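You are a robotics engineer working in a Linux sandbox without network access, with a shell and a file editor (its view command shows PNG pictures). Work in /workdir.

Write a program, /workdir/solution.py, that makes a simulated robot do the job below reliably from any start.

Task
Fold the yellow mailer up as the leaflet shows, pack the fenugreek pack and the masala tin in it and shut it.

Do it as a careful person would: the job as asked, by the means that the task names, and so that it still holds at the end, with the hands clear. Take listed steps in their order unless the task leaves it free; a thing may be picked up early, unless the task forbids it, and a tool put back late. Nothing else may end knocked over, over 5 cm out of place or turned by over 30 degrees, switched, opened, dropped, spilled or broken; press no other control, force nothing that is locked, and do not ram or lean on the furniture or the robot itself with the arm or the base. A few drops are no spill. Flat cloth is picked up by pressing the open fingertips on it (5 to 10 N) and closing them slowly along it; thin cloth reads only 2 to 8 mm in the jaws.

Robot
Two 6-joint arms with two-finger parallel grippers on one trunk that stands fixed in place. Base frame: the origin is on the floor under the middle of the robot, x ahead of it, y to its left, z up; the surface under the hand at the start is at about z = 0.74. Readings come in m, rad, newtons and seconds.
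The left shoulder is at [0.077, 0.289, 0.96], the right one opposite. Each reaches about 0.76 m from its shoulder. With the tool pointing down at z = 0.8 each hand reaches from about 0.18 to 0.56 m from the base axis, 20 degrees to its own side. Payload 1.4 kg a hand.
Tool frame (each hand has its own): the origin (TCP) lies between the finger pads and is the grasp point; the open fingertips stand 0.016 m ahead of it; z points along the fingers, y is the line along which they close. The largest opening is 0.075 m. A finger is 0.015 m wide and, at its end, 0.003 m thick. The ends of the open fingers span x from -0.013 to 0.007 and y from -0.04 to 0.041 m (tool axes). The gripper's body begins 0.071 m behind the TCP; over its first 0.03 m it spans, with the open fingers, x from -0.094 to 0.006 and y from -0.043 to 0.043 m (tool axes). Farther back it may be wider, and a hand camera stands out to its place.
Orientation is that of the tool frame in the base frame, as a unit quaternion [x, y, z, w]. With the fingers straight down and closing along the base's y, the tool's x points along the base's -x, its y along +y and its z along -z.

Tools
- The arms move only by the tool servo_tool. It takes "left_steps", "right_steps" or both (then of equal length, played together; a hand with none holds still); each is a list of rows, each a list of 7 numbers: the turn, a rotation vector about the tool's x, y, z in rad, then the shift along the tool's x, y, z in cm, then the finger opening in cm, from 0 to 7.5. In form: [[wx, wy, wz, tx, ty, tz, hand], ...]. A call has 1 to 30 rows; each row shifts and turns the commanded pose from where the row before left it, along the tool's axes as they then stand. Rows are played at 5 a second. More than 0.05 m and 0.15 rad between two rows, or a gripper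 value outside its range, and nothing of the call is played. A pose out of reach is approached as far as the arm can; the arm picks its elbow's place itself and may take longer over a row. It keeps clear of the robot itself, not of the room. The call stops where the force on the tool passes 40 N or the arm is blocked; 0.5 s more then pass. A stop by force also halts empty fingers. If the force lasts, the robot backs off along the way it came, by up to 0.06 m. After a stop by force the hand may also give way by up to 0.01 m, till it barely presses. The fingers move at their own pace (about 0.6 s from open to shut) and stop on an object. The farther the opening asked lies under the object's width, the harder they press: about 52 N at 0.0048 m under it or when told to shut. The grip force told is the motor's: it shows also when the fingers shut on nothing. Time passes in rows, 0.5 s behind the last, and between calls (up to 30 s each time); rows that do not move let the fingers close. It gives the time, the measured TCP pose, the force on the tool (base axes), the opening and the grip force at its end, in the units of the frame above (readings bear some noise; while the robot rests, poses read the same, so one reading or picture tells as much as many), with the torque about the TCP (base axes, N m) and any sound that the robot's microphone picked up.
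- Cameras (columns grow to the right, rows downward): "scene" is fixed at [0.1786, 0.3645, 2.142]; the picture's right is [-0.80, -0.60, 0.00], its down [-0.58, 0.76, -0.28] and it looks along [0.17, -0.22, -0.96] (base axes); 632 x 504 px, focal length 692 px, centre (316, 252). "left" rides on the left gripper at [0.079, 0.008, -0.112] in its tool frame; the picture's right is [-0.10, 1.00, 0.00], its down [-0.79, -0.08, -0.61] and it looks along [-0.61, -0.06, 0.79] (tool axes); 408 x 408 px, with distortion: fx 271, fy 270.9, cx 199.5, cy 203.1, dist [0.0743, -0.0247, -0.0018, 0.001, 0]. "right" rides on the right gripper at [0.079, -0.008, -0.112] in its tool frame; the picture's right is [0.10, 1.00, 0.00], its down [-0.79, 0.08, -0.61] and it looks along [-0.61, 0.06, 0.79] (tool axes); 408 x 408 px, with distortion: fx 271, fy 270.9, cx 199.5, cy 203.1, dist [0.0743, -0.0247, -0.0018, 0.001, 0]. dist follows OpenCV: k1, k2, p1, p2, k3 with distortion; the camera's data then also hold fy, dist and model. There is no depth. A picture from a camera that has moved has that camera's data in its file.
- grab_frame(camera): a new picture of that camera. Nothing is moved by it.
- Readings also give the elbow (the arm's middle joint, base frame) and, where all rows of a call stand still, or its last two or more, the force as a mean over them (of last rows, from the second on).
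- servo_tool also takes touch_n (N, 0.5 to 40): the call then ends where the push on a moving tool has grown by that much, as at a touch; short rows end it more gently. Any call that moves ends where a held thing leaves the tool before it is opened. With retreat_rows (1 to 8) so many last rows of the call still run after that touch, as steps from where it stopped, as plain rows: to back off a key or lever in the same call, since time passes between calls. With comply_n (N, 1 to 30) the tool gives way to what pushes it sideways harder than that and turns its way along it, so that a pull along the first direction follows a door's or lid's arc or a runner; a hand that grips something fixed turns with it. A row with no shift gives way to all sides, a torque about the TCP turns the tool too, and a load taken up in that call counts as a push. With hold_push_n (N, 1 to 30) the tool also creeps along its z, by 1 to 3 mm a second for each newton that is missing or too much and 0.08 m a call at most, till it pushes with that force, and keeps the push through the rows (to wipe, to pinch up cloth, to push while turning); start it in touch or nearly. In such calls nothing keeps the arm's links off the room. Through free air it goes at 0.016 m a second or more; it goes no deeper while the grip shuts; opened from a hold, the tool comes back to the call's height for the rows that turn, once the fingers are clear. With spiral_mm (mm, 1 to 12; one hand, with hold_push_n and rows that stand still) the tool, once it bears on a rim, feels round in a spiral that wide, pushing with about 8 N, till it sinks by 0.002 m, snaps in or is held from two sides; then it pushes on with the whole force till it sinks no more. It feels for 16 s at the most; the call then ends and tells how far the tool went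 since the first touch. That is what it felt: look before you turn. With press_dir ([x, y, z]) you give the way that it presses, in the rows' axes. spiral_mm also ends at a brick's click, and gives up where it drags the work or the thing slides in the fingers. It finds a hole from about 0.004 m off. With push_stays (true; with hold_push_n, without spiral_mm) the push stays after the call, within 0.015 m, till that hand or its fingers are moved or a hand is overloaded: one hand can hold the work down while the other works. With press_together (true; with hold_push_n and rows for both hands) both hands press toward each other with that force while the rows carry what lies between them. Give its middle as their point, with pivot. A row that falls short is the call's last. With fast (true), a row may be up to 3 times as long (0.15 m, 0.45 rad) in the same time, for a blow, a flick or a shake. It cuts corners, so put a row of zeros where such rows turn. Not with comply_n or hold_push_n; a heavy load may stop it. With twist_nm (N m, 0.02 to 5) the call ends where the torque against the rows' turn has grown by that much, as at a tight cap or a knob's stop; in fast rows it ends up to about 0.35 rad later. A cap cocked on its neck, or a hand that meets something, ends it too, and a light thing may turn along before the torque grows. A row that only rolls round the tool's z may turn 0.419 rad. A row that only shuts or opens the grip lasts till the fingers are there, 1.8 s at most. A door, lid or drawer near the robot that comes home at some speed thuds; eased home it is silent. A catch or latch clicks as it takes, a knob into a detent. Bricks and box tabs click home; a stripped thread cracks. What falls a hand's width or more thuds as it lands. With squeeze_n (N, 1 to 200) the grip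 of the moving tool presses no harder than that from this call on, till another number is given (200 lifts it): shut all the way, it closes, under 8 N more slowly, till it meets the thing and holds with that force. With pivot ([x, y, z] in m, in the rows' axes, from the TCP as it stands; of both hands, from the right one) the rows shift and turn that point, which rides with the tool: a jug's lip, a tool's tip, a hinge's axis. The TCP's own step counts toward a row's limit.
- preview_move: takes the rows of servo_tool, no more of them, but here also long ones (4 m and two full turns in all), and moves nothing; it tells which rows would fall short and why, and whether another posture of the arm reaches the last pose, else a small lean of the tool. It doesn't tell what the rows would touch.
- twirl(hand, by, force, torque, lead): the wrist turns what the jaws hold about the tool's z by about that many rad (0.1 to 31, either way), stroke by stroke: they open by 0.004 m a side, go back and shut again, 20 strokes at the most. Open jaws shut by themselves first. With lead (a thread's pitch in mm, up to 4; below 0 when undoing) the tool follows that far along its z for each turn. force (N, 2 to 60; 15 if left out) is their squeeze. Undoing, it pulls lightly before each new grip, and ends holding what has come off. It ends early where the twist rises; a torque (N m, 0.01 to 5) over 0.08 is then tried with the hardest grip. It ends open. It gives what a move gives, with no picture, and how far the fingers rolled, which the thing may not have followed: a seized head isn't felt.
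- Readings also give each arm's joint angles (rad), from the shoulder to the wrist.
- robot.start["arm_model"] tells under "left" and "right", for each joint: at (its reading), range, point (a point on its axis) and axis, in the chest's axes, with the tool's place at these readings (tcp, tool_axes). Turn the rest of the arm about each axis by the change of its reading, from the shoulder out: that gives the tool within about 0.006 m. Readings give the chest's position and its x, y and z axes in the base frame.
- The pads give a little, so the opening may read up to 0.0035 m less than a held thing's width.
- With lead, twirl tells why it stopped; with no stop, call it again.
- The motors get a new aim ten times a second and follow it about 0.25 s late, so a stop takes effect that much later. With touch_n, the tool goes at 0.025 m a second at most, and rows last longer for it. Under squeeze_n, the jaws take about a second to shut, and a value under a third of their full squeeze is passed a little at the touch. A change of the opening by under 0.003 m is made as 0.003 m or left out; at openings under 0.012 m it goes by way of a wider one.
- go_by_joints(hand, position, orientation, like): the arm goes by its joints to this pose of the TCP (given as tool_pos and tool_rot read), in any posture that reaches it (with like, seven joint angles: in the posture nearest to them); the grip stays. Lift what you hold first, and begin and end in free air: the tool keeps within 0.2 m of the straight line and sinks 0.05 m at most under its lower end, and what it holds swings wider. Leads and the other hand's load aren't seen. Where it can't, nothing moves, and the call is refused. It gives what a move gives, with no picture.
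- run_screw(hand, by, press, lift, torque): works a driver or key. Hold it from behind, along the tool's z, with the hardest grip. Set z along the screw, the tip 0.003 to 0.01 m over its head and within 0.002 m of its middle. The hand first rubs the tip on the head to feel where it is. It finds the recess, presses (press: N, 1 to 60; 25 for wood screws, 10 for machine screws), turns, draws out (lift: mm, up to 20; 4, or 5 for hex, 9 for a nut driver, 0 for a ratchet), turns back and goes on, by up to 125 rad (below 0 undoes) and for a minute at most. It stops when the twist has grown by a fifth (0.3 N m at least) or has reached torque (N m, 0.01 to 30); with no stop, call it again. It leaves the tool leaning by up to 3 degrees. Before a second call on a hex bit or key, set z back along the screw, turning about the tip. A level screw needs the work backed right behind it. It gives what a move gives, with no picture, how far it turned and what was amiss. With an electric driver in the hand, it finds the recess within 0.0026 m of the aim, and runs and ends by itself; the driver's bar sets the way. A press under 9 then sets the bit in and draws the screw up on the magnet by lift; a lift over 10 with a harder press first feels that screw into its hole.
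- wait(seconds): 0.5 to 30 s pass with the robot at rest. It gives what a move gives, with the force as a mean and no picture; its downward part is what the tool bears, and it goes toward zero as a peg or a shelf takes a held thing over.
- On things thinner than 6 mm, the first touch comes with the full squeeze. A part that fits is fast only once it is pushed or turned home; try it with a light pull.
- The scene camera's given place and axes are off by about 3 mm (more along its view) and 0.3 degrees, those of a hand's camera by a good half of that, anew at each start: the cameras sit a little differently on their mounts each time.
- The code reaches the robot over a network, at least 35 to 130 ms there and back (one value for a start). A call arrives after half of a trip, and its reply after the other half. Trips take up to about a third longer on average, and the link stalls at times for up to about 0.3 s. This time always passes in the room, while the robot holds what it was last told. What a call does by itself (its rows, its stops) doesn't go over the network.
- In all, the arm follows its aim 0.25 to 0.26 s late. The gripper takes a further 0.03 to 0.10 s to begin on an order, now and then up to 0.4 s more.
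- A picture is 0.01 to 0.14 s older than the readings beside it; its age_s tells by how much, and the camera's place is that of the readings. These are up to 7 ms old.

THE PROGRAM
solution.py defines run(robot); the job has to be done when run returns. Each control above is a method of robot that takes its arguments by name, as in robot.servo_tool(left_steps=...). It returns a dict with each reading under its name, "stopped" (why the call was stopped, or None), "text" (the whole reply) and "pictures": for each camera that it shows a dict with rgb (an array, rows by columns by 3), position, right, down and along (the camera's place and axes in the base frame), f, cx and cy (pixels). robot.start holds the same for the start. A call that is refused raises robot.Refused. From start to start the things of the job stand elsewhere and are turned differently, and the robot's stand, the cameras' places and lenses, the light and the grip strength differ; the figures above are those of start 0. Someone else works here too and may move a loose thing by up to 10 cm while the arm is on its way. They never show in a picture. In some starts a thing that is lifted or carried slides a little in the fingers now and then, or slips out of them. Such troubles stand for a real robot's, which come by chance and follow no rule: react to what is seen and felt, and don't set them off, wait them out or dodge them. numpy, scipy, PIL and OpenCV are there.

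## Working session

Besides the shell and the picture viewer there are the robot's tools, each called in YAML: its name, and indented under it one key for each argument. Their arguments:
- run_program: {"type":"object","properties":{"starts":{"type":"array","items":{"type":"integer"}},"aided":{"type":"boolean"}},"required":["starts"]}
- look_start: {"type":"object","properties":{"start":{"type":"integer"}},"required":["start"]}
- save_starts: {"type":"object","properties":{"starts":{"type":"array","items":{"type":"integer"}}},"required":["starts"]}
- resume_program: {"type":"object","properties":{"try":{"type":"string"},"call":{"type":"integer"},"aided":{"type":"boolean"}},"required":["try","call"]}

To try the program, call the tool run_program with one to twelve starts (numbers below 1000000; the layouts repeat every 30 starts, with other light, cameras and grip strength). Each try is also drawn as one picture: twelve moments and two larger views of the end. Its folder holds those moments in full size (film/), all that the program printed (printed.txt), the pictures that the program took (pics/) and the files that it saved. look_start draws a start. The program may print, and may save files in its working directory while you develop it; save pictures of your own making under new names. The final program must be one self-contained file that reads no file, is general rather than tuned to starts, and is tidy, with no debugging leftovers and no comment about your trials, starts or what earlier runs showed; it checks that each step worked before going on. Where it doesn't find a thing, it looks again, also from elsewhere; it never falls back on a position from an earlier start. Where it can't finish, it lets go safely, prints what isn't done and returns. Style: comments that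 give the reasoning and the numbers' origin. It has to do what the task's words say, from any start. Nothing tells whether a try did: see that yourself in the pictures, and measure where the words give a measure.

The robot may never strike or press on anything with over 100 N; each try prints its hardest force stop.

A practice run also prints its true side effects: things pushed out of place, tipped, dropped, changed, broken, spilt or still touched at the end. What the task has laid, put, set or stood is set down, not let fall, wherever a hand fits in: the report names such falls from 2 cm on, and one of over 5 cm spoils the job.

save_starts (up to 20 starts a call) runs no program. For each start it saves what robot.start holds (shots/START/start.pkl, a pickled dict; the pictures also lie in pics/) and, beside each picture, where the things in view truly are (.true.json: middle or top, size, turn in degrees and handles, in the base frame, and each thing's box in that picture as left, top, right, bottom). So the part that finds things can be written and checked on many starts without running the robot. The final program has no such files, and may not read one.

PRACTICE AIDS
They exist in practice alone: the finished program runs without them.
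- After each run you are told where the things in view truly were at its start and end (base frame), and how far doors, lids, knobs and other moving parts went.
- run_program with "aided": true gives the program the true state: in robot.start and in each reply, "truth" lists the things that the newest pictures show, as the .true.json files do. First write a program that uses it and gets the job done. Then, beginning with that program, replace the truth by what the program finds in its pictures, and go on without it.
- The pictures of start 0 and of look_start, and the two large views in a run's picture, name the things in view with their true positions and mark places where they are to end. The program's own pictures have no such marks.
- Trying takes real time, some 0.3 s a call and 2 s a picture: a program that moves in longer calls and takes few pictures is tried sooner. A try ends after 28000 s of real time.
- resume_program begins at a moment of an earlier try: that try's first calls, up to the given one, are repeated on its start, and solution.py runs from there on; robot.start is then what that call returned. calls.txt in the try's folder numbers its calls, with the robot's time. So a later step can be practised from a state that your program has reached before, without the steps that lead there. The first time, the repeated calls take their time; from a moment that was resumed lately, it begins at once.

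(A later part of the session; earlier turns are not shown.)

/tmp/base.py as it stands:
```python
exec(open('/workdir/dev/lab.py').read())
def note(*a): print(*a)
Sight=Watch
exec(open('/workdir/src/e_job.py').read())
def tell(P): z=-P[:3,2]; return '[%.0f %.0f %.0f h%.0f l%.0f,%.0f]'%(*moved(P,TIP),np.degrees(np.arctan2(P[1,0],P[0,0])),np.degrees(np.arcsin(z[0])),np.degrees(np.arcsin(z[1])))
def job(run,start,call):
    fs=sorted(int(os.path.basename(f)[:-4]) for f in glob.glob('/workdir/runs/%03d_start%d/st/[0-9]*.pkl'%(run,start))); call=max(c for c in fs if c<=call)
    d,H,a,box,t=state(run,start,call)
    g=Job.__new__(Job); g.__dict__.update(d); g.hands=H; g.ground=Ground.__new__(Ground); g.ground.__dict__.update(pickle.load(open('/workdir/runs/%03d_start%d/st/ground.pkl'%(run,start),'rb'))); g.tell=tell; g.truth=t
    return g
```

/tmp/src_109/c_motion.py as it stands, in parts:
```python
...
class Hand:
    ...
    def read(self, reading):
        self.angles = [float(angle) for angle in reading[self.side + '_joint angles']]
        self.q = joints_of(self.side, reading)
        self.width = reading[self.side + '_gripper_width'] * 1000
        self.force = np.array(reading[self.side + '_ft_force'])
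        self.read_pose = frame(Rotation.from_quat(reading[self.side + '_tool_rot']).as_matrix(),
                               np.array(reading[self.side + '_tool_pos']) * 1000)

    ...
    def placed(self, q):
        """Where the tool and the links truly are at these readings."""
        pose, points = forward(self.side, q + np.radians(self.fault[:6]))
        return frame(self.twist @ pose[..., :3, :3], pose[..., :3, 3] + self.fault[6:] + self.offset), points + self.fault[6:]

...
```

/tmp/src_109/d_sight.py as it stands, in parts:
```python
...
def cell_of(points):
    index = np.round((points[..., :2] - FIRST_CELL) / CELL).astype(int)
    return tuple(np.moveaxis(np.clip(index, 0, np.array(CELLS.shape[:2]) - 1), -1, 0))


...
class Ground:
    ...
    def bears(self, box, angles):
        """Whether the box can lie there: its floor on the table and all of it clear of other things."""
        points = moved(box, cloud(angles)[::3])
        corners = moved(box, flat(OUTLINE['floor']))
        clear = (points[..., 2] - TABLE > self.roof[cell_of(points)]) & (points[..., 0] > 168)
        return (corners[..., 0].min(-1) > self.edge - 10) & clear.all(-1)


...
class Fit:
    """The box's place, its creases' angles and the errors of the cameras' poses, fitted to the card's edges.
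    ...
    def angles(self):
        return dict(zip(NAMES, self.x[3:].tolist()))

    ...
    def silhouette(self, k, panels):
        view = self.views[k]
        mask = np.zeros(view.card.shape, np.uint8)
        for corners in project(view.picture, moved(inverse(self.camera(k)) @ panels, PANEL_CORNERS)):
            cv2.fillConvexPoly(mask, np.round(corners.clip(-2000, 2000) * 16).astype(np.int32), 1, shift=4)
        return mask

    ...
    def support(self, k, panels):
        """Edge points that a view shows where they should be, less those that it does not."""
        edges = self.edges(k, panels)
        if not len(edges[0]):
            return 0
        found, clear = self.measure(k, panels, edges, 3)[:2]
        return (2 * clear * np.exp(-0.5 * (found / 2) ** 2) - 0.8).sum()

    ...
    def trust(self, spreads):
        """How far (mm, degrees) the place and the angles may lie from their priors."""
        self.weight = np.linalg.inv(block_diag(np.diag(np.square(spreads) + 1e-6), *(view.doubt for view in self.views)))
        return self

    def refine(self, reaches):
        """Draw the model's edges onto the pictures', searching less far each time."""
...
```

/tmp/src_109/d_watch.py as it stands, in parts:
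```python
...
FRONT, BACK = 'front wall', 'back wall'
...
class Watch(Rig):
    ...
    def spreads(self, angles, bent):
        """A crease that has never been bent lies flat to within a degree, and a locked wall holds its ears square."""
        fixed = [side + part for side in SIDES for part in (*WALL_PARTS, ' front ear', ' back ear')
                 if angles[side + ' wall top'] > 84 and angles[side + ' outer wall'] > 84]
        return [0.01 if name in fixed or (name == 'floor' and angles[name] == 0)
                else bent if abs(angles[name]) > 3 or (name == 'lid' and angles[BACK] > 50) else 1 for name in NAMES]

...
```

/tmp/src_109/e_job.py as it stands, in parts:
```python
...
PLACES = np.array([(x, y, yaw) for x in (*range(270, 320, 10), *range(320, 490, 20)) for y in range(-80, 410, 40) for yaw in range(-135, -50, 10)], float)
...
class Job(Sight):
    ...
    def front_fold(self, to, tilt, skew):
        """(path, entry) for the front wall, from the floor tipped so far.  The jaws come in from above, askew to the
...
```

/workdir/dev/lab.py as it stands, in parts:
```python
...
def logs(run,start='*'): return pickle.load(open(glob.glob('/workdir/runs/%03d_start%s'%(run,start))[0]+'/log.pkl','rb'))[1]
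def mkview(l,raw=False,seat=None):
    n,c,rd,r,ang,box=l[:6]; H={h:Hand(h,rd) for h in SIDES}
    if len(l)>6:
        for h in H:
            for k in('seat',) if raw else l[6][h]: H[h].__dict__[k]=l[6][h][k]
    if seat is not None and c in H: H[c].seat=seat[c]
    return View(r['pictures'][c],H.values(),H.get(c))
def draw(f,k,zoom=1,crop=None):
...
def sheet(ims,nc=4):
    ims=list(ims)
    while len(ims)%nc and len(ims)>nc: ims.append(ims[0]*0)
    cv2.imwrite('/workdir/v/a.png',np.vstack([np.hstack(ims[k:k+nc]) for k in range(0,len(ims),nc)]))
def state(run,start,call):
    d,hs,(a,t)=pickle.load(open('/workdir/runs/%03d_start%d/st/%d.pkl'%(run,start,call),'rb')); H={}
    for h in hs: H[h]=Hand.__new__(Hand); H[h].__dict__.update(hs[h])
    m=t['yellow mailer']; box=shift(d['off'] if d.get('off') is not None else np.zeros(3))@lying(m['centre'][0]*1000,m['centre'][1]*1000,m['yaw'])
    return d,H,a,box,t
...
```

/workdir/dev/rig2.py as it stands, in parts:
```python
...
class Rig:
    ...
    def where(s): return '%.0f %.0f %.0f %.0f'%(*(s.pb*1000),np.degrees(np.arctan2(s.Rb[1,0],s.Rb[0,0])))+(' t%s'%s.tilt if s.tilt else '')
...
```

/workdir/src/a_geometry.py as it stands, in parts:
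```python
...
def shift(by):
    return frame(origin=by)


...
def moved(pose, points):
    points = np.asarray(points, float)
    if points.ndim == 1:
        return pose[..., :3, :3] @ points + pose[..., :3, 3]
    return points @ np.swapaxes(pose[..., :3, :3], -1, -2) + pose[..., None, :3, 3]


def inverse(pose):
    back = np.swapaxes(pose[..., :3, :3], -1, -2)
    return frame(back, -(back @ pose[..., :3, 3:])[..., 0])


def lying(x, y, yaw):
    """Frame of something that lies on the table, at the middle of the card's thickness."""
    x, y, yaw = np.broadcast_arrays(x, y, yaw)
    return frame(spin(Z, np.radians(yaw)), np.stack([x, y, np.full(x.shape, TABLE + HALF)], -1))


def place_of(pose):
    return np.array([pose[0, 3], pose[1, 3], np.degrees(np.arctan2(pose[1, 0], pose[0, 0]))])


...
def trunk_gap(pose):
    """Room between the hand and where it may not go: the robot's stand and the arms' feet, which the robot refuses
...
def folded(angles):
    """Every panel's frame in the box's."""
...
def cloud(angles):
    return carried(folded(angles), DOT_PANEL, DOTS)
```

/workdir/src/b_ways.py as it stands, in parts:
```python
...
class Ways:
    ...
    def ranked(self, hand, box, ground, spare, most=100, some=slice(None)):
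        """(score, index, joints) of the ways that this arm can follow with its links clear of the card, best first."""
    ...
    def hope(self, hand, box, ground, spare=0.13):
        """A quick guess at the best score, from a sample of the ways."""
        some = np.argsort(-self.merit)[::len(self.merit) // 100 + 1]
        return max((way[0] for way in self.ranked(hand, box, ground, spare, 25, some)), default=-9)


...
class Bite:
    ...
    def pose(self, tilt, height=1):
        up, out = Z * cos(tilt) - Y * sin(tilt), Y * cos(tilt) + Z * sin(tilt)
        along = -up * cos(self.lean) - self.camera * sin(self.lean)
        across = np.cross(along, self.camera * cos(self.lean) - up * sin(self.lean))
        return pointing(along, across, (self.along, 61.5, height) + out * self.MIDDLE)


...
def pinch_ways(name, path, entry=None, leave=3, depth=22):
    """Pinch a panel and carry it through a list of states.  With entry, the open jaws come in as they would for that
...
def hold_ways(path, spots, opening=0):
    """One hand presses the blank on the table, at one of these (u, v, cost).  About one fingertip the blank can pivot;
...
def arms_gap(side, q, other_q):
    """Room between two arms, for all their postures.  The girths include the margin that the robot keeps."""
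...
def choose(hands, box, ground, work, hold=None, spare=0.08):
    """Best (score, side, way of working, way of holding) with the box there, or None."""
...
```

```bash
cd /workdir; sed -n '/^class View/,/^def seat_of/p' src/d_sight.py | head -75; sed -n '/^class Fit/,$p' src/d_sight.py; cat dev/lab.py | head -70
```

```text
class View:
    """A picture with its camera's pose; seen is 1 where neither arm is in the way."""

    def __init__(self, picture, hands, rider=None):
        self.picture, self.pose, self.rider = picture, camera_pose(picture), rider
        if rider:
            self.pose = rider.pose() @ shift(rider.seat) @ inverse(rider.read_pose) @ self.pose
        self.colour = balanced(cv2.GaussianBlur(picture['rgb'].astype(np.float32), (0, 0), 0.6))
        red, green, blue = np.moveaxis(self.colour, -1, 0)
        self.yellow = np.clip((np.minimum(red, green * 1.25) - blue) / (np.maximum(red, green) * 0.75 + 50), 0, 1)
        hidden = np.zeros(red.shape, np.uint8)
        for hand in hands:
            parts = [moved(hand.pose(), part) for part in [hand.load] + hand_parts(hand.width)]
            if hand is rider:
                parts = parts[:-len(BLOCKS) + 1]
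                hidden[300:] = 1
            else:
                joints = hand.placed(hand.q)[1]
                ball = unit(lattice(-np.ones(3), np.ones(3), 0.7)) * 55
                parts += [np.vstack([a + ball, b + ball]) for a, b in zip(joints, joints[1:])]
            for part in parts:
                local = moved(inverse(self.pose), part)
                local = local[local[:, 2] > 15]
                if len(local):
                    cv2.fillConvexPoly(hidden, cv2.convexHull(project(picture, local).round().astype(np.int32)), 1)
        self.seen = 1 - cv2.dilate(hidden, disc(7 if rider else 4)).astype(np.float32)
        self.card = ((self.yellow - 0.31) * 8).clip(-1, 1) * self.seen
        self.layers = np.dstack([self.yellow, np.log(red + green + 30), self.seen])
        self.pivot = (rider.pose() if rider else self.pose)[:3, 3]
        self.doubt = rider.spread() if rider else np.eye(6) / 1e6

    def pixels(self, points):
        return project(self.picture, moved(inverse(self.pose), points))


def fingertip(view, near):
    """Pixel of the dark point that juts up into a light patch of the picture, or None."""
    (x, y), zoom = near.round().astype(int), 4
    patch = cv2.resize(view.picture['rgb'][y - 16:y + 24, x - 16:x + 16, :2].mean(-1).astype(np.float32), None,
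                       fx=zoom, fy=zoom, interpolation=cv2.INTER_CUBIC)
    dark, light = np.percentile(patch, 3), np.median(patch[:20])
    mask = cv2.morphologyEx((patch < (dark + light) / 2).astype(np.uint8), cv2.MORPH_OPEN, np.ones((7, 7), np.uint8))
    labels = cv2.connectedComponents(mask)[1]
    rows, columns = np.nonzero(labels == np.bincount(labels[-1], minlength=2)[1:].argmax() + 1)
    if light - dark < 50 or not len(rows) or rows.min() < 2:
        return None
    return np.array([x - 16.5 + (columns[rows < rows.min() + 4 * zoom].mean() + 0.5) / zoom, y - 16.5 + rows.min() / zoom])


def seat_of(view):
class Fit:
    """The box's place, its creases' angles and the errors of the cameras' poses, fitted to the card's edges.
    x holds them in this order, the errors as a turn (degrees) about each view's pivot and a shift (mm)."""

    def __init__(self, views, place, angles):
        self.views = views
        self.prior = np.r_[place, [angles.get(name, 0) for name in NAMES], np.zeros(6 * len(views))]
        self.x = self.prior.copy()

    def error(self, k):
        return slice(3 + len(NAMES) + 6 * k, 9 + len(NAMES) + 6 * k)

    def angles(self):
        return dict(zip(NAMES, self.x[3:].tolist()))

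    def panels(self):
        return lying(*self.x[:3]) @ folded(self.angles())

    def camera(self, k):
        view, error = self.views[k], self.x[self.error(k)]
        return shift(view.pivot + error[3:]) @ frame(from_rotvec(np.radians(error[:3]))) @ shift(-view.pivot) @ view.pose

    def edges(self, k, panels):
        """The edges that a view should show: their panels, their points on the face turned to the camera, the way
        out across them, and whether more card lies beyond."""
        view, camera = self.views[k], self.camera(k)
        eye, normals = camera[:3, 3], panels[:, :3, 2]
        face = np.sign(((eye - panels[:, :3, 3]) * normals).sum(1))
        spots = EDGE_POINT + np.outer(face[EDGE_PANEL], HALF * Z)
        rays = unit(carried(panels, EDGE_PANEL, spots) - eye)
        local = rays @ camera[:3, :3]
        some = np.flatnonzero((local[:, 2] > 0.55) & (abs((rays * normals[EDGE_PANEL]).sum(1)) > 0.05)
                              & (sample(view.seen, project(view.picture, local)[None])[0] > 0.9))
        rays, own, joined = rays[some], EDGE_PANEL[some], EDGE_JOINED[some]
        outward = (panels[own, :3, :3] @ EDGE_NORMAL[some, :, None])[..., 0]
        across = unit(np.cross(np.cross(normals[own], outward), rays))
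        across *= np.sign((across * outward).sum(1, keepdims=True))
        steps = np.array([-0.6, 1.2, 3])[:, None, None] / view.picture['f']
        inner, near, beyond = first_hit(panels, eye, (rays + across * steps).reshape(-1, 3))[0].reshape(3, -1)
        # Between panels that lie nearly parallel there is no step in the shading.
        alike = (beyond >= 0) & (abs((normals[own] * normals[beyond]).sum(1)) > cos(22))
        good = (inner == own) & ((near == beyond) | (near < 0)) & ~alike & ~((joined == beyond) & (joined > own))
        return own[good], spots[some][good], across[good], beyond[good] >= 0

    def measure(self, k, panels, edges, reach):
        """Where the picture has these edges (pixels outward), how clear they are there (0 to 1), and how many pixels
        a millimetre in each direction makes."""
        view, back, (own, spots, across, inside) = self.views[k], inverse(self.camera(k)), edges
        points = carried(panels, own, spots)
        pixels, *nudged = project(view.picture, moved(back, points + np.vstack([np.zeros(3), np.eye(3)])[:, None]))
        rates = np.stack([one - pixels for one in nudged], 1)
        normal = unit((rates * across[..., None]).sum(1))
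        steps = np.arange(-reach - 1.5, reach + 1.6, 0.5)
        yellow, shade, seen = np.moveaxis(sample(view.layers, pixels[:, None] + normal[:, None] * steps[:, None]), -1, 0)
        step = np.where(inside[:, None], abs(shade[:, :-4] - shade[:, 4:]) / 0.12 * (np.maximum(yellow[:, :-4], yellow[:, 4:]) > 0.3),
                        (yellow[:, :-4] - yellow[:, 4:]) / 0.2 * (yellow[:, 4:] < 0.45))
        step *= (seen[:, :-4] > 0.9) & (seen[:, 4:] > 0.9)
        before, here, after, steps = step[:, :-2], step[:, 1:-1], step[:, 2:], steps[3:-3]
        peaks = np.where((here >= before) & (here >= after), np.minimum(here, 1.5 + 0.1 * here), 0)
        rows, best = np.arange(len(own)), (peaks * np.exp(-0.5 * (steps / reach) ** 2)).argmax(1)
        a, b, c = before[rows, best], here[rows, best], after[rows, best]
        found = steps[best] + 0.5 * np.clip(0.5 * (a - c) / np.minimum(a - 2 * b + c, -1e-6), -1, 1)
        return found, np.clip(peaks[rows, best] * 1.6 - 0.6, 0, 1), (rates * normal[:, None]).sum(-1), points

    def slopes(self, k, panels, own, rate, points):
        """How many pixels outward each edge point moves for each entry of x."""
        slopes, moment = np.zeros((len(own), len(self.x))), np.cross(points, rate)
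        hinges, axes = carried(panels, np.arange(len(NAMES)), CREASE_POINT), (panels[:, :3, :3] @ CREASE_AXIS[..., None])[..., 0]
        slopes[:, :2] = rate[:, :2]
        slopes[:, 2] = np.radians(np.cross(points - lying(*self.x[:3])[:3, 3], rate)[:, 2])
        slopes[:, 3:3 + len(NAMES)] = np.radians(moment @ axes.T - rate @ np.cross(axes, hinges).T) * RIDES_ON[own]
        slopes[:, self.error(k)] = -np.c_[np.radians(np.cross(points - self.views[k].pivot, rate)), rate]
        return slopes

    def silhouette(self, k, panels):
        view = self.views[k]
        mask = np.zeros(view.card.shape, np.uint8)
        for corners in project(view.picture, moved(inverse(self.camera(k)) @ panels, PANEL_CORNERS)):
            cv2.fillConvexPoly(mask, np.round(corners.clip(-2000, 2000) * 16).astype(np.int32), 1, shift=4)
        return mask

    def slide(self, far, turns):
        """Move the box to where its silhouette covers the most card in the first view; the nearer place wins a tie."""
        view, shape, best = self.views[0], folded(self.angles()), (-np.inf, None)
        middle, *nudged = view.pixels(lying(*self.x[:3])[:3, 3] + np.array([0 * X, X, Y]) + 30 * Z)
        rates = np.array(nudged) - middle
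        pad = int(far * np.linalg.norm(rates, axis=1).max())
        card = np.pad(view.card, pad)
        ways = (np.stack(np.meshgrid(*[np.arange(-pad, pad + 1)] * 2), -1)) @ np.linalg.inv(rates)
        for by in turns:
            mask = self.silhouette(0, lying(*self.x[:3] + by * Z) @ shape)
            x, y, w, h = cv2.boundingRect(mask)
            if w and h:
                scores = cv2.matchTemplate(card[y:y + h + 2 * pad, x:x + w + 2 * pad], np.float32(mask[y:y + h, x:x + w]), cv2.TM_CCORR)
                scores -= 2 * np.linalg.norm(ways, axis=-1) + 4 * abs(by)
                best = max(best, (scores.max(), (*ways.reshape(-1, 2)[scores.argmax()], by)))
        if best[1]:
            self.x[:3] = self.prior[:3] = self.x[:3] + best[1]

    def support(self, k, panels):
        """Edge points that a view shows where they should be, less those that it does not."""
        edges = self.edges(k, panels)
        if not len(edges[0]):
            return 0
        found, clear = self.measure(k, panels, edges, 3)[:2]
        return (2 * clear * np.exp(-0.5 * (found / 2) ** 2) - 0.8).sum()

    def scan(self, options, closely):
        """Take the best of some changes to the creases: by the card that the silhouettes cover, 20 pixels counting as
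        much as an edge point, and if closely, among the likely ones by their edges too."""
        states = [self.angles()] + [{**self.angles(), **option} for option in options]
        shapes = [lying(*self.x[:3]) @ folded(state) for state in states]
        scores = np.array([sum(cv2.sumElems(view.card * self.silhouette(k, panels))[0] for k, view in enumerate(self.views))
                           for panels in shapes]) / 20
        scores[0] += 1
        likely = [i for i in np.argsort(-scores)[:16] if scores[i] > scores.max() - 40]
        if closely:
            scores[likely] += [sum(self.support(k, shapes[i]) for k in range(len(self.views))) for i in likely]
        creases = slice(3, 3 + len(NAMES))
        self.x[creases] = self.prior[creases] = list(states[max(likely, key=lambda i: scores[i])].values())

    def quality(self, k=None):
        """The share of the edge points that the pictures, or one of them, show where the fit has them."""
        met = self.met if k is None else self.met[self.view_of == k]
        return met.sum() / (len(met) + 10)

    def found_error(self, k):
        """The error of a view's pose, and its covariance."""
        return self.x[self.error(k)], np.linalg.inv(self.sureness)[self.error(k), self.error(k)]

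    def trust(self, spreads):
        """How far (mm, degrees) the place and the angles may lie from their priors."""
        self.weight = np.linalg.inv(block_diag(np.diag(np.square(spreads) + 1e-6), *(view.doubt for view in self.views)))
        return self

    def refine(self, reaches):
        """Draw the model's edges onto the pictures', searching less far each time."""
        for turn_, reach in enumerate(reaches):
            panels = self.panels()
            if turn_ % 2 == 0:
                shown = [self.edges(k, panels) for k in range(len(self.views))]
            rows = []
            for k, edges in enumerate(shown):
                if len(edges[0]):
                    found, clear, rate, points = self.measure(k, panels, edges, reach)
                    # The card's outline is known to about half a millimetre, a picture's edge to a third of a pixel.
                    noise = np.hypot(max(0.35, reach / 6), np.linalg.norm(rate, axis=1) * 0.5) * np.where(edges[3], 1.5, 1)
                    rows.append((self.slopes(k, panels, edges[0], rate, points), found, clear, noise, np.full(len(found), k), edges[0]))
            if not rows:
                raise Trouble('the box is out of sight')
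            slopes, found, clear, noise, self.view_of, self.panel_of = map(np.concatenate, zip(*rows))
            change = np.zeros(len(self.x))
            for slack in (4, 2, 1.5, 1.5):
                # Neighbouring points share their errors, so that some six of them count as one.
                trust = clear / (1 + ((found - slopes @ change) / noise / slack) ** 2) / noise ** 2 / 6
                self.sureness = slopes.T @ (slopes * trust[:, None]) + self.weight
                change = np.linalg.solve(self.sureness, slopes.T @ (trust * found) + self.weight @ (self.prior - self.x))
            self.x = self.x + change
            self.miss = found - slopes @ change
            self.met = clear * (abs(self.miss) < 1 + 1.5 * noise)
        return self
import sys,time,pickle,glob,os; sys.path[:0]=['/workdir/dev','/workdir']
exec(''.join(open('/workdir/src/'+f).read() for f in('a_geometry.py','b_ways.py','c_motion.py','d_sight.py','d_watch.py')))
np.set_printoptions(precision=1,suppress=True,linewidth=170)
def logs(run,start='*'): return pickle.load(open(glob.glob('/workdir/runs/%03d_start%s'%(run,start))[0]+'/log.pkl','rb'))[1]
def mkview(l,raw=False,seat=None):
    n,c,rd,r,ang,box=l[:6]; H={h:Hand(h,rd) for h in SIDES}
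    if len(l)>6:
        for h in H:
            for k in('seat',) if raw else l[6][h]: H[h].__dict__[k]=l[6][h][k]
    if seat is not None and c in H: H[c].seat=seat[c]
    return View(r['pictures'][c],H.values(),H.get(c))
def draw(f,k,zoom=1,crop=None):
    v=f.views[k]; P=f.panels(); own,spots,across,inside=f.edges(k,P); im=v.picture['rgb'][...,::-1].copy(); im=(255*(im/255.)**.8).astype(np.uint8); im[v.seen<.5]//=2
    q=project(v.picture,moved(inverse(f.camera(k)),carried(P,own,spots))); o=np.zeros(2)
    if not v.rider:
        c=project(v.picture,moved(inverse(f.camera(k)),P[0,:3,3]+(30,0,30))); zoom=408/(v.picture['f']/np.linalg.norm(P[0,:3,3]-v.pose[:3,3])*560); o=204-c*zoom
    elif zoom!=1: o=204-q.mean(0)*zoom
    im=cv2.warpAffine(im,np.array([[zoom,0,o[0]],[0,zoom,o[1]]],float),(408,408),flags=cv2.INTER_CUBIC)
    if len(own):
        found,clear,_,_=f.measure(k,P,(own,spots,across,inside),2)
        for p,a,b,i in zip(q*zoom+o,found,clear,inside): cv2.circle(im,tuple(p.round().astype(int).tolist()),1,((255,0,0) if i else (0,160,0)) if b>.5 and abs(a)<1.5 else (0,0,255),-1)
    return im
def sheet(ims,nc=4):
    ims=list(ims)
    while len(ims)%nc and len(ims)>nc: ims.append(ims[0]*0)
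    cv2.imwrite('/workdir/v/a.png',np.vstack([np.hstack(ims[k:k+nc]) for k in range(0,len(ims),nc)]))
def state(run,start,call):
    d,hs,(a,t)=pickle.load(open('/workdir/runs/%03d_start%d/st/%d.pkl'%(run,start,call),'rb')); H={}
    for h in hs: H[h]=Hand.__new__(Hand); H[h].__dict__.update(hs[h])
    m=t['yellow mailer']; box=shift(d['off'] if d.get('off') is not None else np.zeros(3))@lying(m['centre'][0]*1000,m['centre'][1]*1000,m['yaw'])
    return d,H,a,box,t
def contacts(run,start,call,side,far=4):
    d,H,a,box,t=state(run,start,call); h=H[side]; P=folded(a); tip=moved(inverse(box)@h.pose(),TIP); goal=moved(inverse(box)@h.placed(h.goal)[0],TIP)
    print(call,'tip',tip,'goal',goal,'z',-(inverse(box)@h.pose())[:3,2]*90)
    E=np.vstack([SHUT_EDGES,BULK])
    for i,n in enumerate(NAMES):
        l=moved(inverse(box@P[i])@h.pose(),E); dist=np.hypot(np.maximum(outside(n,l),0),np.maximum(abs(l[:,2])-1.5,0))
        k=np.flatnonzero(dist<far)
        if len(k): print('   ',n,a.get(n),'n',len(k),'min %.1f'%dist.min(),'at',l[dist.argmin()],'tool',E[dist.argmin()],'u-range',l[k,0].min().round(),l[k,0].max().round(),'z',l[k,2].min().round(),l[k,2].max().round())
```

```bash
cd /workdir; cat > /tmp/w1.py <<'E'
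exec(open('/tmp/base.py').read())
L=logs(109,92); ims=[]
for call in (681,739,753):
    ls=[l for l in L if call-3<l[0]<=call]; views=[mkview(l) for l in ls]; g=job(109,92,call)
    for v in views[:1]: v.card*=1-g.clutter
    f=Fit(views,place_of(g.box),g.angles).trust([6,6,2]+g.spreads(g.angles,5)).refine((4,3,2,2))
    print(call,[l[1] for l in ls],{k:round(v) for k,v in ls[0][4].items() if 'wing' in k or k in('lid','flap')})
    for a in range(39,112,7):
        P=lying(*f.x[:3])@folded({**f.angles(),'right wing':a})
        print(a,[round(cv2.sumElems(v.card*f.silhouette(k,P))[0]/20) for k,v in enumerate(views)],[round(f.support(k,P)) for k in range(3)])
    ims+=[draw(f,k) for k in range(3)]
sheet(ims,3)
E
python3 /tmp/w1.py
```

```text
681 ['scene', 'left', 'right'] {'left wing': 87, 'right wing': 53, 'lid': -1, 'flap': 0}
39 [450, 890, 1093] [393, 314, 178]
46 [454, 895, 1093] [420, 335, 190]
53 [459, 899, 1093] [442, 343, 221]
60 [458, 898, 1093] [410, 338, 205]
67 [454, 896, 1093] [402, 327, 201]
74 [451, 895, 1093] [405, 315, 192]
81 [449, 894, 1093] [383, 307, 187]
88 [447, 895, 1093] [371, 307, 186]
95 [447, 896, 1093] [370, 307, 186]
102 [447, 893, 1093] [369, 299, 188]
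109 [447, 889, 1093] [365, 295, 188]
739 ['scene', 'left', 'right'] {'left wing': 87, 'right wing': 54, 'lid': 12, 'flap': 99}
39 [257, 1129, 350] [264, 207, 86]
46 [259, 1129, 350] [285, 206, 86]
53 [262, 1129, 350] [305, 204, 107]
60 [262, 1129, 350] [279, 202, 110]
67 [262, 1129, 350] [270, 202, 98]
74 [264, 1129, 350] [259, 201, 106]
81 [264, 1129, 350] [271, 201, 112]
88 [264, 1129, 350] [279, 201, 117]
95 [264, 1129, 350] [266, 202, 120]
102 [264, 1129, 350] [285, 201, 125]
109 [264, 1129, 350] [294, 201, 127]
753 ['scene', 'left', 'right'] {'left wing': 87, 'right wing': 54, 'lid': 12, 'flap': 98}
39 [254, 720, 461] [360, 330, 212]
46 [255, 721, 462] [373, 335, 219]
53 [256, 721, 464] [358, 340, 248]
60 [256, 722, 463] [377, 344, 248]
67 [256, 722, 461] [382, 344, 232]
74 [256, 721, 459] [367, 329, 226]
81 [256, 721, 457] [377, 327, 221]
88 [256, 720, 455] [358, 326, 215]
95 [256, 720, 453] [370, 328, 207]
102 [256, 721, 451] [378, 331, 221]
109 [256, 721, 450] [379, 326, 221]
```

View /workdir/v/a.png

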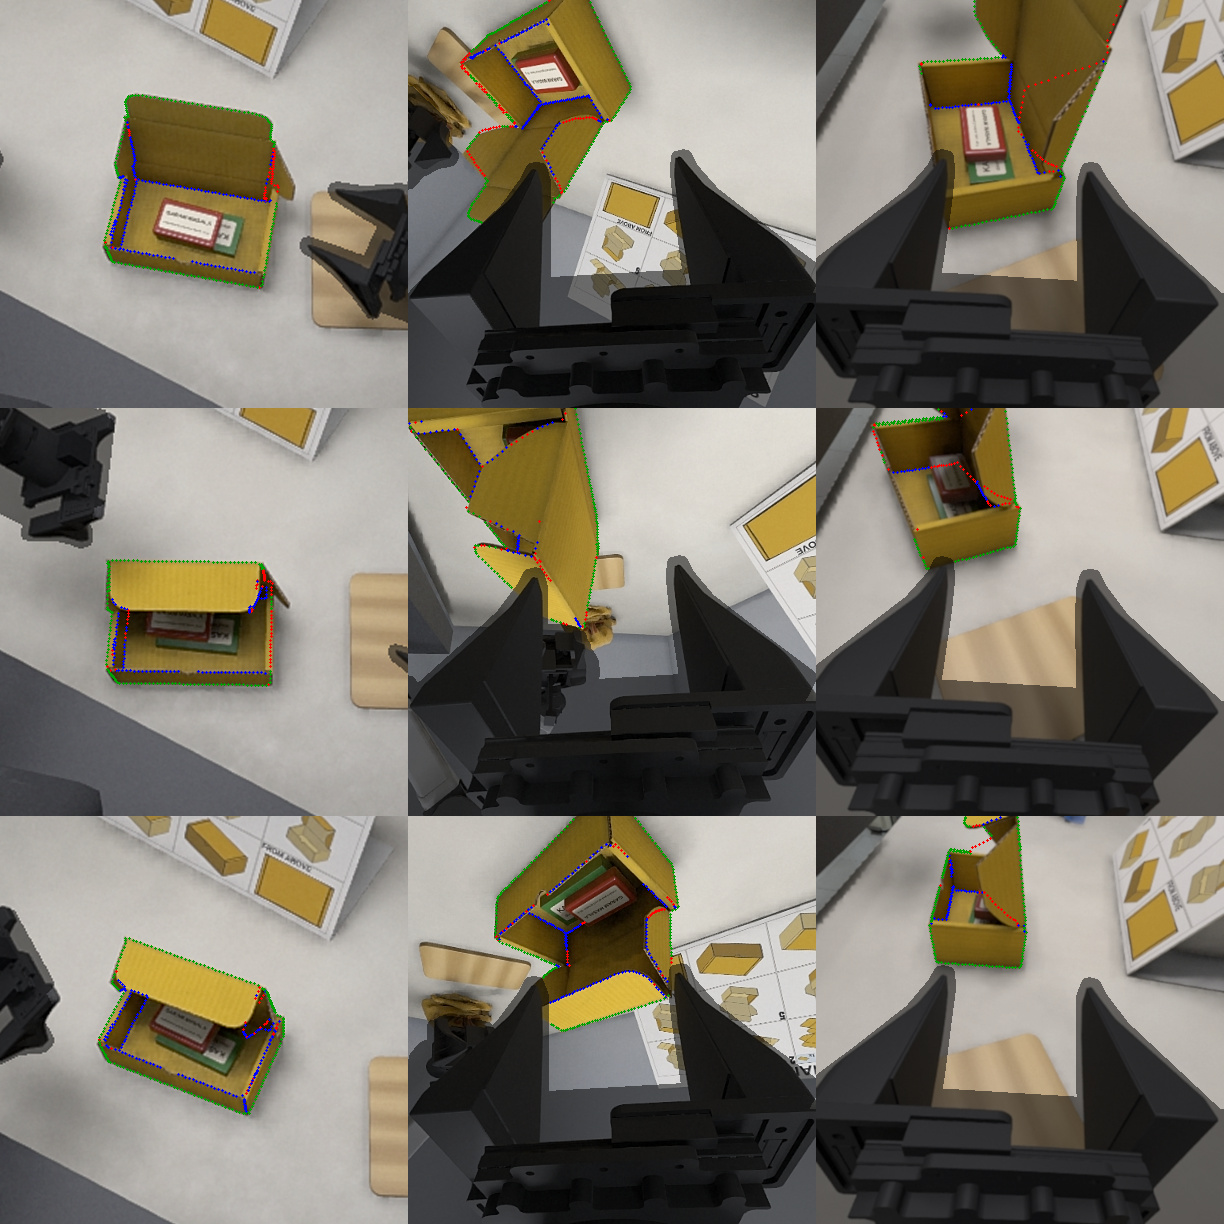

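```bash
cd /workdir; for d in runs/109_start*; do awk -v n=${d#*start} '/^--/{s=$0} /passed its limit/{print n, s, "|", substr($0,1,60)}' $d/out.txt; done; sed -n '668,676p' runs/109_start92/calls.txt | cut -c1-260; cat > /tmp/w2.py <<'E'
exec(open('/tmp/base.py').read())
for c in (646,650,651,652,653,654,655,660,667,671,674):
    try: d,H,a,box,t=state(109,92,c)
    except Exception: continue
    h=H['right']; print(c,tell(inverse(box)@h.pose()),tell(inverse(box)@h.placed(h.goal)[0]),tell(inverse(box)@h.placed(h.aim)[0]),h.force,'q',np.degrees(h.q),'trunk %.0f arms %.0f'%(trunk_gap(h.pose()),arms_gap('right',h.q,H['left'].q)))
E
python3 /tmp/w2.py
```

```text
85 -- left wall not locked 0 | 883 !! ['stopped in row 2 (right hand): the force on the too
85 -- left wall not locked 0 | TROUBLE the right arm was stopped: stopped in row 2 (right h
92 -- left wing not folded 0 | 672 !! ['stopped in row 2 (right hand): the force on the too
92 -- left wing not folded 0 | TROUBLE the right arm was stopped: stopped in row 2 (right h
668 1251.6 s servo_tool
669 1253.0 s servo_tool
670 1254.5 s servo_tool
671 1257.5 s servo_tool
672 1258.5 s servo_tool
673 1259.8 s go_by_joints
674 1260.6 s go_by_joints
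675 1262.6 s servo_tool
676 1264.7 s servo_tool
646 [274 59 164 h-118 l65,4] [271 59 167 h-118 l65,4] [273 58 173 h-117 l66,4] [ 2.  -0.4 -2.2] q [  5.2  16.9 140.8  -6.8 -60.6  93.2] trunk 115 arms 252
650 [47 -64 45 h2 l45,-2] [44 -63 47 h2 l45,-3] [39 -63 44 h1 l45,-3] [-2.1 -3.4  0.6] q [ 62.2  38.2 105.8  -5.4  -6.4  -9.3] trunk 37 arms 70
652 [46 -61 46 h4 l45,-3] [45 -63 47 h3 l45,-2] [119 -76 -26 h-0 l28,-1] [ 0.9  0.6 16.1] q [ 62.7  38.4 105.5  -5.4  -4.8  -9.5] trunk 38 arms 68
653 [46 -60 45 h3 l45,-3] [44 -62 47 h3 l45,-2] [119 -75 -26 h-0 l28,-1] [-0.1  0.1 14.8] q [ 62.7  38.4 105.6  -5.5  -4.7  -9.3] trunk 38 arms 126
655 [46 -60 45 h3 l45,-3] [44 -62 47 h3 l45,-2] [119 -75 -26 h-0 l28,-1] [-0.1  0.1 14.8] q [ 62.7  38.4 105.6  -5.5  -4.7  -9.3] trunk 38 arms 126
660 [45 -61 46 h3 l45,-3] [44 -62 47 h3 l45,-2] [119 -75 -26 h-0 l28,-1] [-0.7 -0.1 13.9] q [ 62.9  38.4 105.6  -5.7  -4.6  -9.3] trunk 37 arms 112
667 [46 -61 46 h4 l45,-3] [45 -65 47 h5 l45,-1] [120 -75 -26 h2 l28,-0] [ 0.2  0.  14.8] q [ 62.9  38.4 105.7  -5.9  -3.5  -8.3] trunk 36 arms 46
671 [47 -61 45 h4 l45,-3] [45 -65 47 h5 l45,-1] [120 -75 -26 h2 l28,-0] [ 1.1 -1.  12.9] q [ 62.9  38.4 105.8  -5.9  -3.5  -8.2] trunk 35 arms 96
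674 [56 -68 22 h1 l40,-3] [56 -67 22 h1 l40,-3] [56 -67 22 h1 l40,-3] [-0.5  0.2  0.2] q [ 63.3  39.8 106.8  -3.7  -3.9  -8.2] trunk 25 arms 122
```

```bash
cd /workdir; G='^zzz' H=70 W=120 sh v.sh 109 103; sed -n '/^class Ground/,/^def /p' src/d_sight.py | head -60
```

```text
#### 103
8 == t=12 [301.  260.3 -91.3] q94  
-- back wall not lifted 0
 engaged -0.5 55.4
20 l 119 77 21 F 2 -7 24 w55 BW=42 RBE=-4
 levered 42 55.1
22 l 119 85 28 F -1 -3 9 w60 B(-2 7 -2) tilt17 B=17 BW=17 RBE=9
23 l 118 82 23 F -0 -2 3 w46 B(-3 8 -2) tilt17 RBE=-0
24 l 115 90 3 F -0 -4 14 w46 B(-3 8 -2) tilt17 ROW=3
25 l 116 88 27 F 2 3 -1 w75 B(-1 11 -1) tilt17 ROW=1
30 == t=51 [310.4 260.7 -93.4] q95 tilt17 
-- front wall not lifted 0
-- tip 0
37 l 67 -20 26 F -1 1 2 w0 tilt15 B=15
38 l 66 -24 2 F -1 -1 7 w0 B=0
40 l 75 -18 49 F -1 -0 -1 w0 tilt17 B=17
45 == t=72 [310.3 260.9 -93.4] q94 tilt17 
-- front wall not lifted 1
-- tip 0
50 l -68 -22 25 F 1 0 1 w0 tilt14 B=14
51 l -67 -26 2 F -0 -0 8 w0 B=0
53 l -75 -17 50 F 1 0 -2 w0 tilt11 B=11
57 == t=97 [310.2 260.8 -93.4] q94 tilt17 B=17 
-- front wall not lifted 2
-- tip 0
62 l -68 -22 26 F -0 0 0 w0 tilt15 B=15
63 l -67 -26 2 F -1 -1 7 w0 B=0
69 == t=120 [311.1 260.9 -93.3] q89  
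-- front wall not lifted 3
-- lift_lid 85
80 r 73 67 186 F -2 3 -1 w0 tilt1 BW=87 L=9
82 r 115 215 84 F -2 4 -2 w0 BW=42 L=1
89 == t=171 [310.9 261.4 -93.3] q80  
-- front wall not lifted 4
-- tip 42
95 l -0 90 31 F -1 -4 1 w0 BW=41
96 l -0 103 3 F -2 -5 7 w0 tilt41 B=41
103 == t=195 [313.3 260.7 -93.3] q91 tilt41 
-- front wall not lifted 5
-- raise_front 120 32
109 l -59 -71 88 F -1 -1 1 w3 B(4 -4 -1) tilt23 B=23 FW=52 BW=38
110 l -58 -51 34 F -0 -4 6 w3 B(4 -11 -2) B=0 FW=123
112 l -59 -71 43 F -0 2 8 w3 B(4 -7 -2) FW=90
113 l -66 -65 87 F 1 -0 -2 w44 B(4 -7 -2) FW=70
119 == t=228 [306.7 257.4 -95.1] q77  
-- front wall not up 0
-- raise_front 140
TROUBLE no way to get at it
123 == t=231 [306.6 257.3 -95.1] q75  
-- lid in the way 0
-- lift_lid 85
133 r 70 56 180 F -3 3 -2 w0 BW=88 L=6
135 r 114 218 99 F -3 5 -3 w0 BW=44 L=1
142 == t=283 [306.3 257.1 -95.1] q78  
-- front wall not up 1
-- raise_front 135
TROUBLE no way to get at it
147 == t=287 [306.3 257.1 -95.1] q78  
-- front wall not up 2
-- raise_front 130
TROUBLE no way to get at it
152 == t=292 [306.3 257.1 -95.1] q78  
-- front wall not up 3
-- raise_front 140
TROUBLE no way to get at it
157 == t=297 [306.3 257.2 -95.1] q77  
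-- front wall not up 4
-- raise_front 135
TROUBLE no way to get at it
162 == t=302 [306.3 257.2 -95.1] q77  
-- front wall not up 5
class Ground:
    """Where the table ends in front, where it is free, and how high the things on it may stand."""

    def __init__(self, view, box, items):
        blank = cv2.dilate(footprint(OUTLINE.values(), place_of(box)), disc(3))
        known = from_above(view, view.seen) > 0.99
        colour = cv2.GaussianBlur(np.log(from_above(view, view.colour) + 10), (0, 0), 1)
        tint = colour - np.median(colour[known & (cv2.dilate(blank, disc(6)) > blank)], axis=0)
        # The bare table changes only slowly in brightness, under soft shadows, and hardly at all in tint.
        busy = (np.hypot(*np.gradient(colour.mean(-1))) > 0.04) | (np.ptp(tint, axis=-1) > 0.25)
        plain = cv2.morphologyEx((known & ~busy) | blank, cv2.MORPH_OPEN, disc(3))
        labels = cv2.connectedComponents(plain, connectivity=4)[1]
        free = labels == labels[cell_of(box[:3, 3])]
        bright = free & (tint.mean(-1) > -0.4)
        first = bright.argmax(0)
        columns = np.flatnonzero(bright.any(0) & known[np.maximum(first - 5, 0), range(len(first))])
        self.edge = min(np.percentile(np.r_[CELLS[first[columns], 0, 0], box[0, 3]], 30) - 8, box[0, 3] - 90)
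        front = CELLS[..., 0] < self.edge + 25
        margin = cv2.distanceTransform((free | front).astype(np.uint8), cv2.DIST_L2, 3) * CELL
        things = cv2.morphologyEx((known & busy & ~free & ~front).astype(np.uint8), cv2.MORPH_CLOSE, disc(5))
        # The board with what lies on it stands 27 mm high, cloths and the leaflet's lower part up to 120 mm.
        far = np.min([np.linalg.norm(CELLS - place[:2], axis=-1) for place in items] + [np.full(free.shape, 999)], 0)
        labels = cv2.connectedComponents(cv2.dilate(things, disc(3)))[1]
        low = far < np.where(np.isin(labels, labels[far < 20]), 200, 135)
        self.roof = np.where(margin > 3, -99, np.where(low, 42, 999))
        self.height = cv2.dilate(cv2.morphologyEx(things, cv2.MORPH_OPEN, disc(3)) * np.where(low, 28, 120).astype(np.uint8), disc(2))

    def above(self, points):
        """How far points lie above the things on the table."""
        height = self.height[cell_of(points)]
        return np.where(height > 0, points[..., 2] - TABLE - height, 99)

    def bears(self, box, angles):
        """Whether the box can lie there: its floor on the table and all of it clear of other things."""
        points = moved(box, cloud(angles)[::3])
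        corners = moved(box, flat(OUTLINE['floor']))
        clear = (points[..., 2] - TABLE > self.roof[cell_of(points)]) & (points[..., 0] > 168)
        return (corners[..., 0].min(-1) > self.edge - 10) & clear.all(-1)


# ---------------------------------------------------------------- fitting the box to pictures
SLOTS = [anticlockwise([(s * 94, t * 18), (s * 100, t * 18), (s * 100, t * 45), (s * 94, t * 45)])[::-1]
         for s in (1, -1) for t in (1, -1)]


def lineage(name):
```

```bash
cd /workdir; cat > /tmp/w3.py <<'E'
exec(open('/tmp/base.py').read())
for call in (119,142):
    g=job(109,103,call); print('edge',g.ground.edge,{k:round(v) for k,v in g.angles.items() if abs(v)>3})
    for to in (140,130,125):
        try: work=pinch_ways(FRONT,*g.front_fold(to,0,36))
        except Trouble as e: print(to,e); continue
        print(to,len(work.poses),choose(g.hands,g.box,g.ground,work))
        ok=PLACES[g.ground.bears(lying(*PLACES.T),g.angles)]
        hopes=np.array([[work.hope(h,lying(*p),g.ground) for p in ok] for h in g.hands.values()]).max(0)
        print(' borne',len(ok),'hopeful',(hopes>-9).sum(),[(*ok[i].astype(int).tolist(),round(hopes[i],1)) for i in np.argsort(np.linalg.norm((ok-place_of(g.box))*(1,1,3),axis=1)+999*(hopes==-9))[:6]])
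    held={**g.angles,FRONT:80}
    ways=pinch_ways(FRONT,[g.angles,held],held); print('grip here',{s:len(ways.ranked(h,g.box,g.ground,0.08,999)) for s,h in g.hands.items()})
    ways=hold_ways([g.angles]*2,[(u,v,0) for u in(-50,0,50) for v in (0,)]); print('pin here',{s:len(ways.ranked(h,g.box,g.ground,0.08,999)) for s,h in g.hands.items()})
    print(' bears here',g.ground.bears(g.box,g.angles),[ (dx,bool(g.ground.bears(shift((dx,0,0))@g.box,g.angles))) for dx in (5,10,20,30,40,60)])
im=np.dstack([np.where(g.ground.roof<0,0,np.where(g.ground.roof<100,120,220))]*3).astype(np.uint8); im=(255-im)
for p in moved(g.box,cloud(g.angles)): im[cell_of(p)]=(0,0,255)
cv2.imwrite('/workdir/v/a.png',cv2.resize(im[::-1,::-1],None,fx=2,fy=2,interpolation=cv2.INTER_NEAREST))
E
python3 /tmp/w3.py
```

```text
edge 214.0 {'front wall': 68, 'back wall': 37}
140 84 None
 borne 36 hopeful 15 [(360, 280, -105, np.float64(1.4)), (380, 280, -115, np.float64(1.3)), (400, 320, -115, np.float64(1.5)), (420, 280, -125, np.float64(1.5)), (360, 360, -125, np.float64(1.2)), (380, 360, -125, np.float64(1.3))]
130 88 None
 borne 36 hopeful 32 [(320, 280, -105, np.float64(1.1)), (340, 280, -105, np.float64(1.9)), (360, 280, -105, np.float64(1.9)), (340, 280, -115, np.float64(2.0)), (360, 280, -115, np.float64(2.0)), (360, 320, -105, np.float64(2.0))]
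125 88 None
 borne 36 hopeful 32 [(320, 280, -105, np.float64(1.1)), (340, 280, -105, np.float64(2.0)), (360, 280, -105, np.float64(2.0)), (340, 280, -115, np.float64(2.0)), (360, 280, -115, np.float64(2.0)), (360, 320, -105, np.float64(2.0))]
grip here {'left': 0, 'right': 0}
pin here {'left': 235, 'right': 42}
 bears here True [(5, True), (10, True), (20, False), (30, False), (40, False), (60, False)]
edge 214.0 {'front wall': 68, 'back wall': 44}
140 84 None
 borne 42 hopeful 7 [(360, 280, -105, np.float64(1.4)), (380, 280, -115, np.float64(1.3)), (380, 320, -105, np.float64(1.5)), (400, 320, -115, np.float64(1.5)), (420, 280, -125, np.float64(1.5)), (380, 400, -135, np.float64(1.3))]
130 88 None
 borne 42 hopeful 38 [(320, 280, -105, np.float64(1.1)), (340, 280, -105, np.float64(1.9)), (360, 280, -105, np.float64(1.9)), (360, 280, -115, np.float64(2.0)), (320, 320, -115, np.float64(1.9)), (360, 320, -105, np.float64(2.0))]
125 88 None
 borne 42 hopeful 38 [(320, 280, -105, np.float64(1.1)), (340, 280, -105, np.float64(2.0)), (360, 280, -105, np.float64(2.0)), (360, 280, -115, np.float64(2.0)), (320, 320, -115, np.float64(1.9)), (360, 320, -105, np.float64(2.0))]
grip here {'left': 0, 'right': 0}
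pin here {'left': 200, 'right': 36}
 bears here True [(5, True), (10, True), (20, False), (30, False), (40, False), (60, False)]
```

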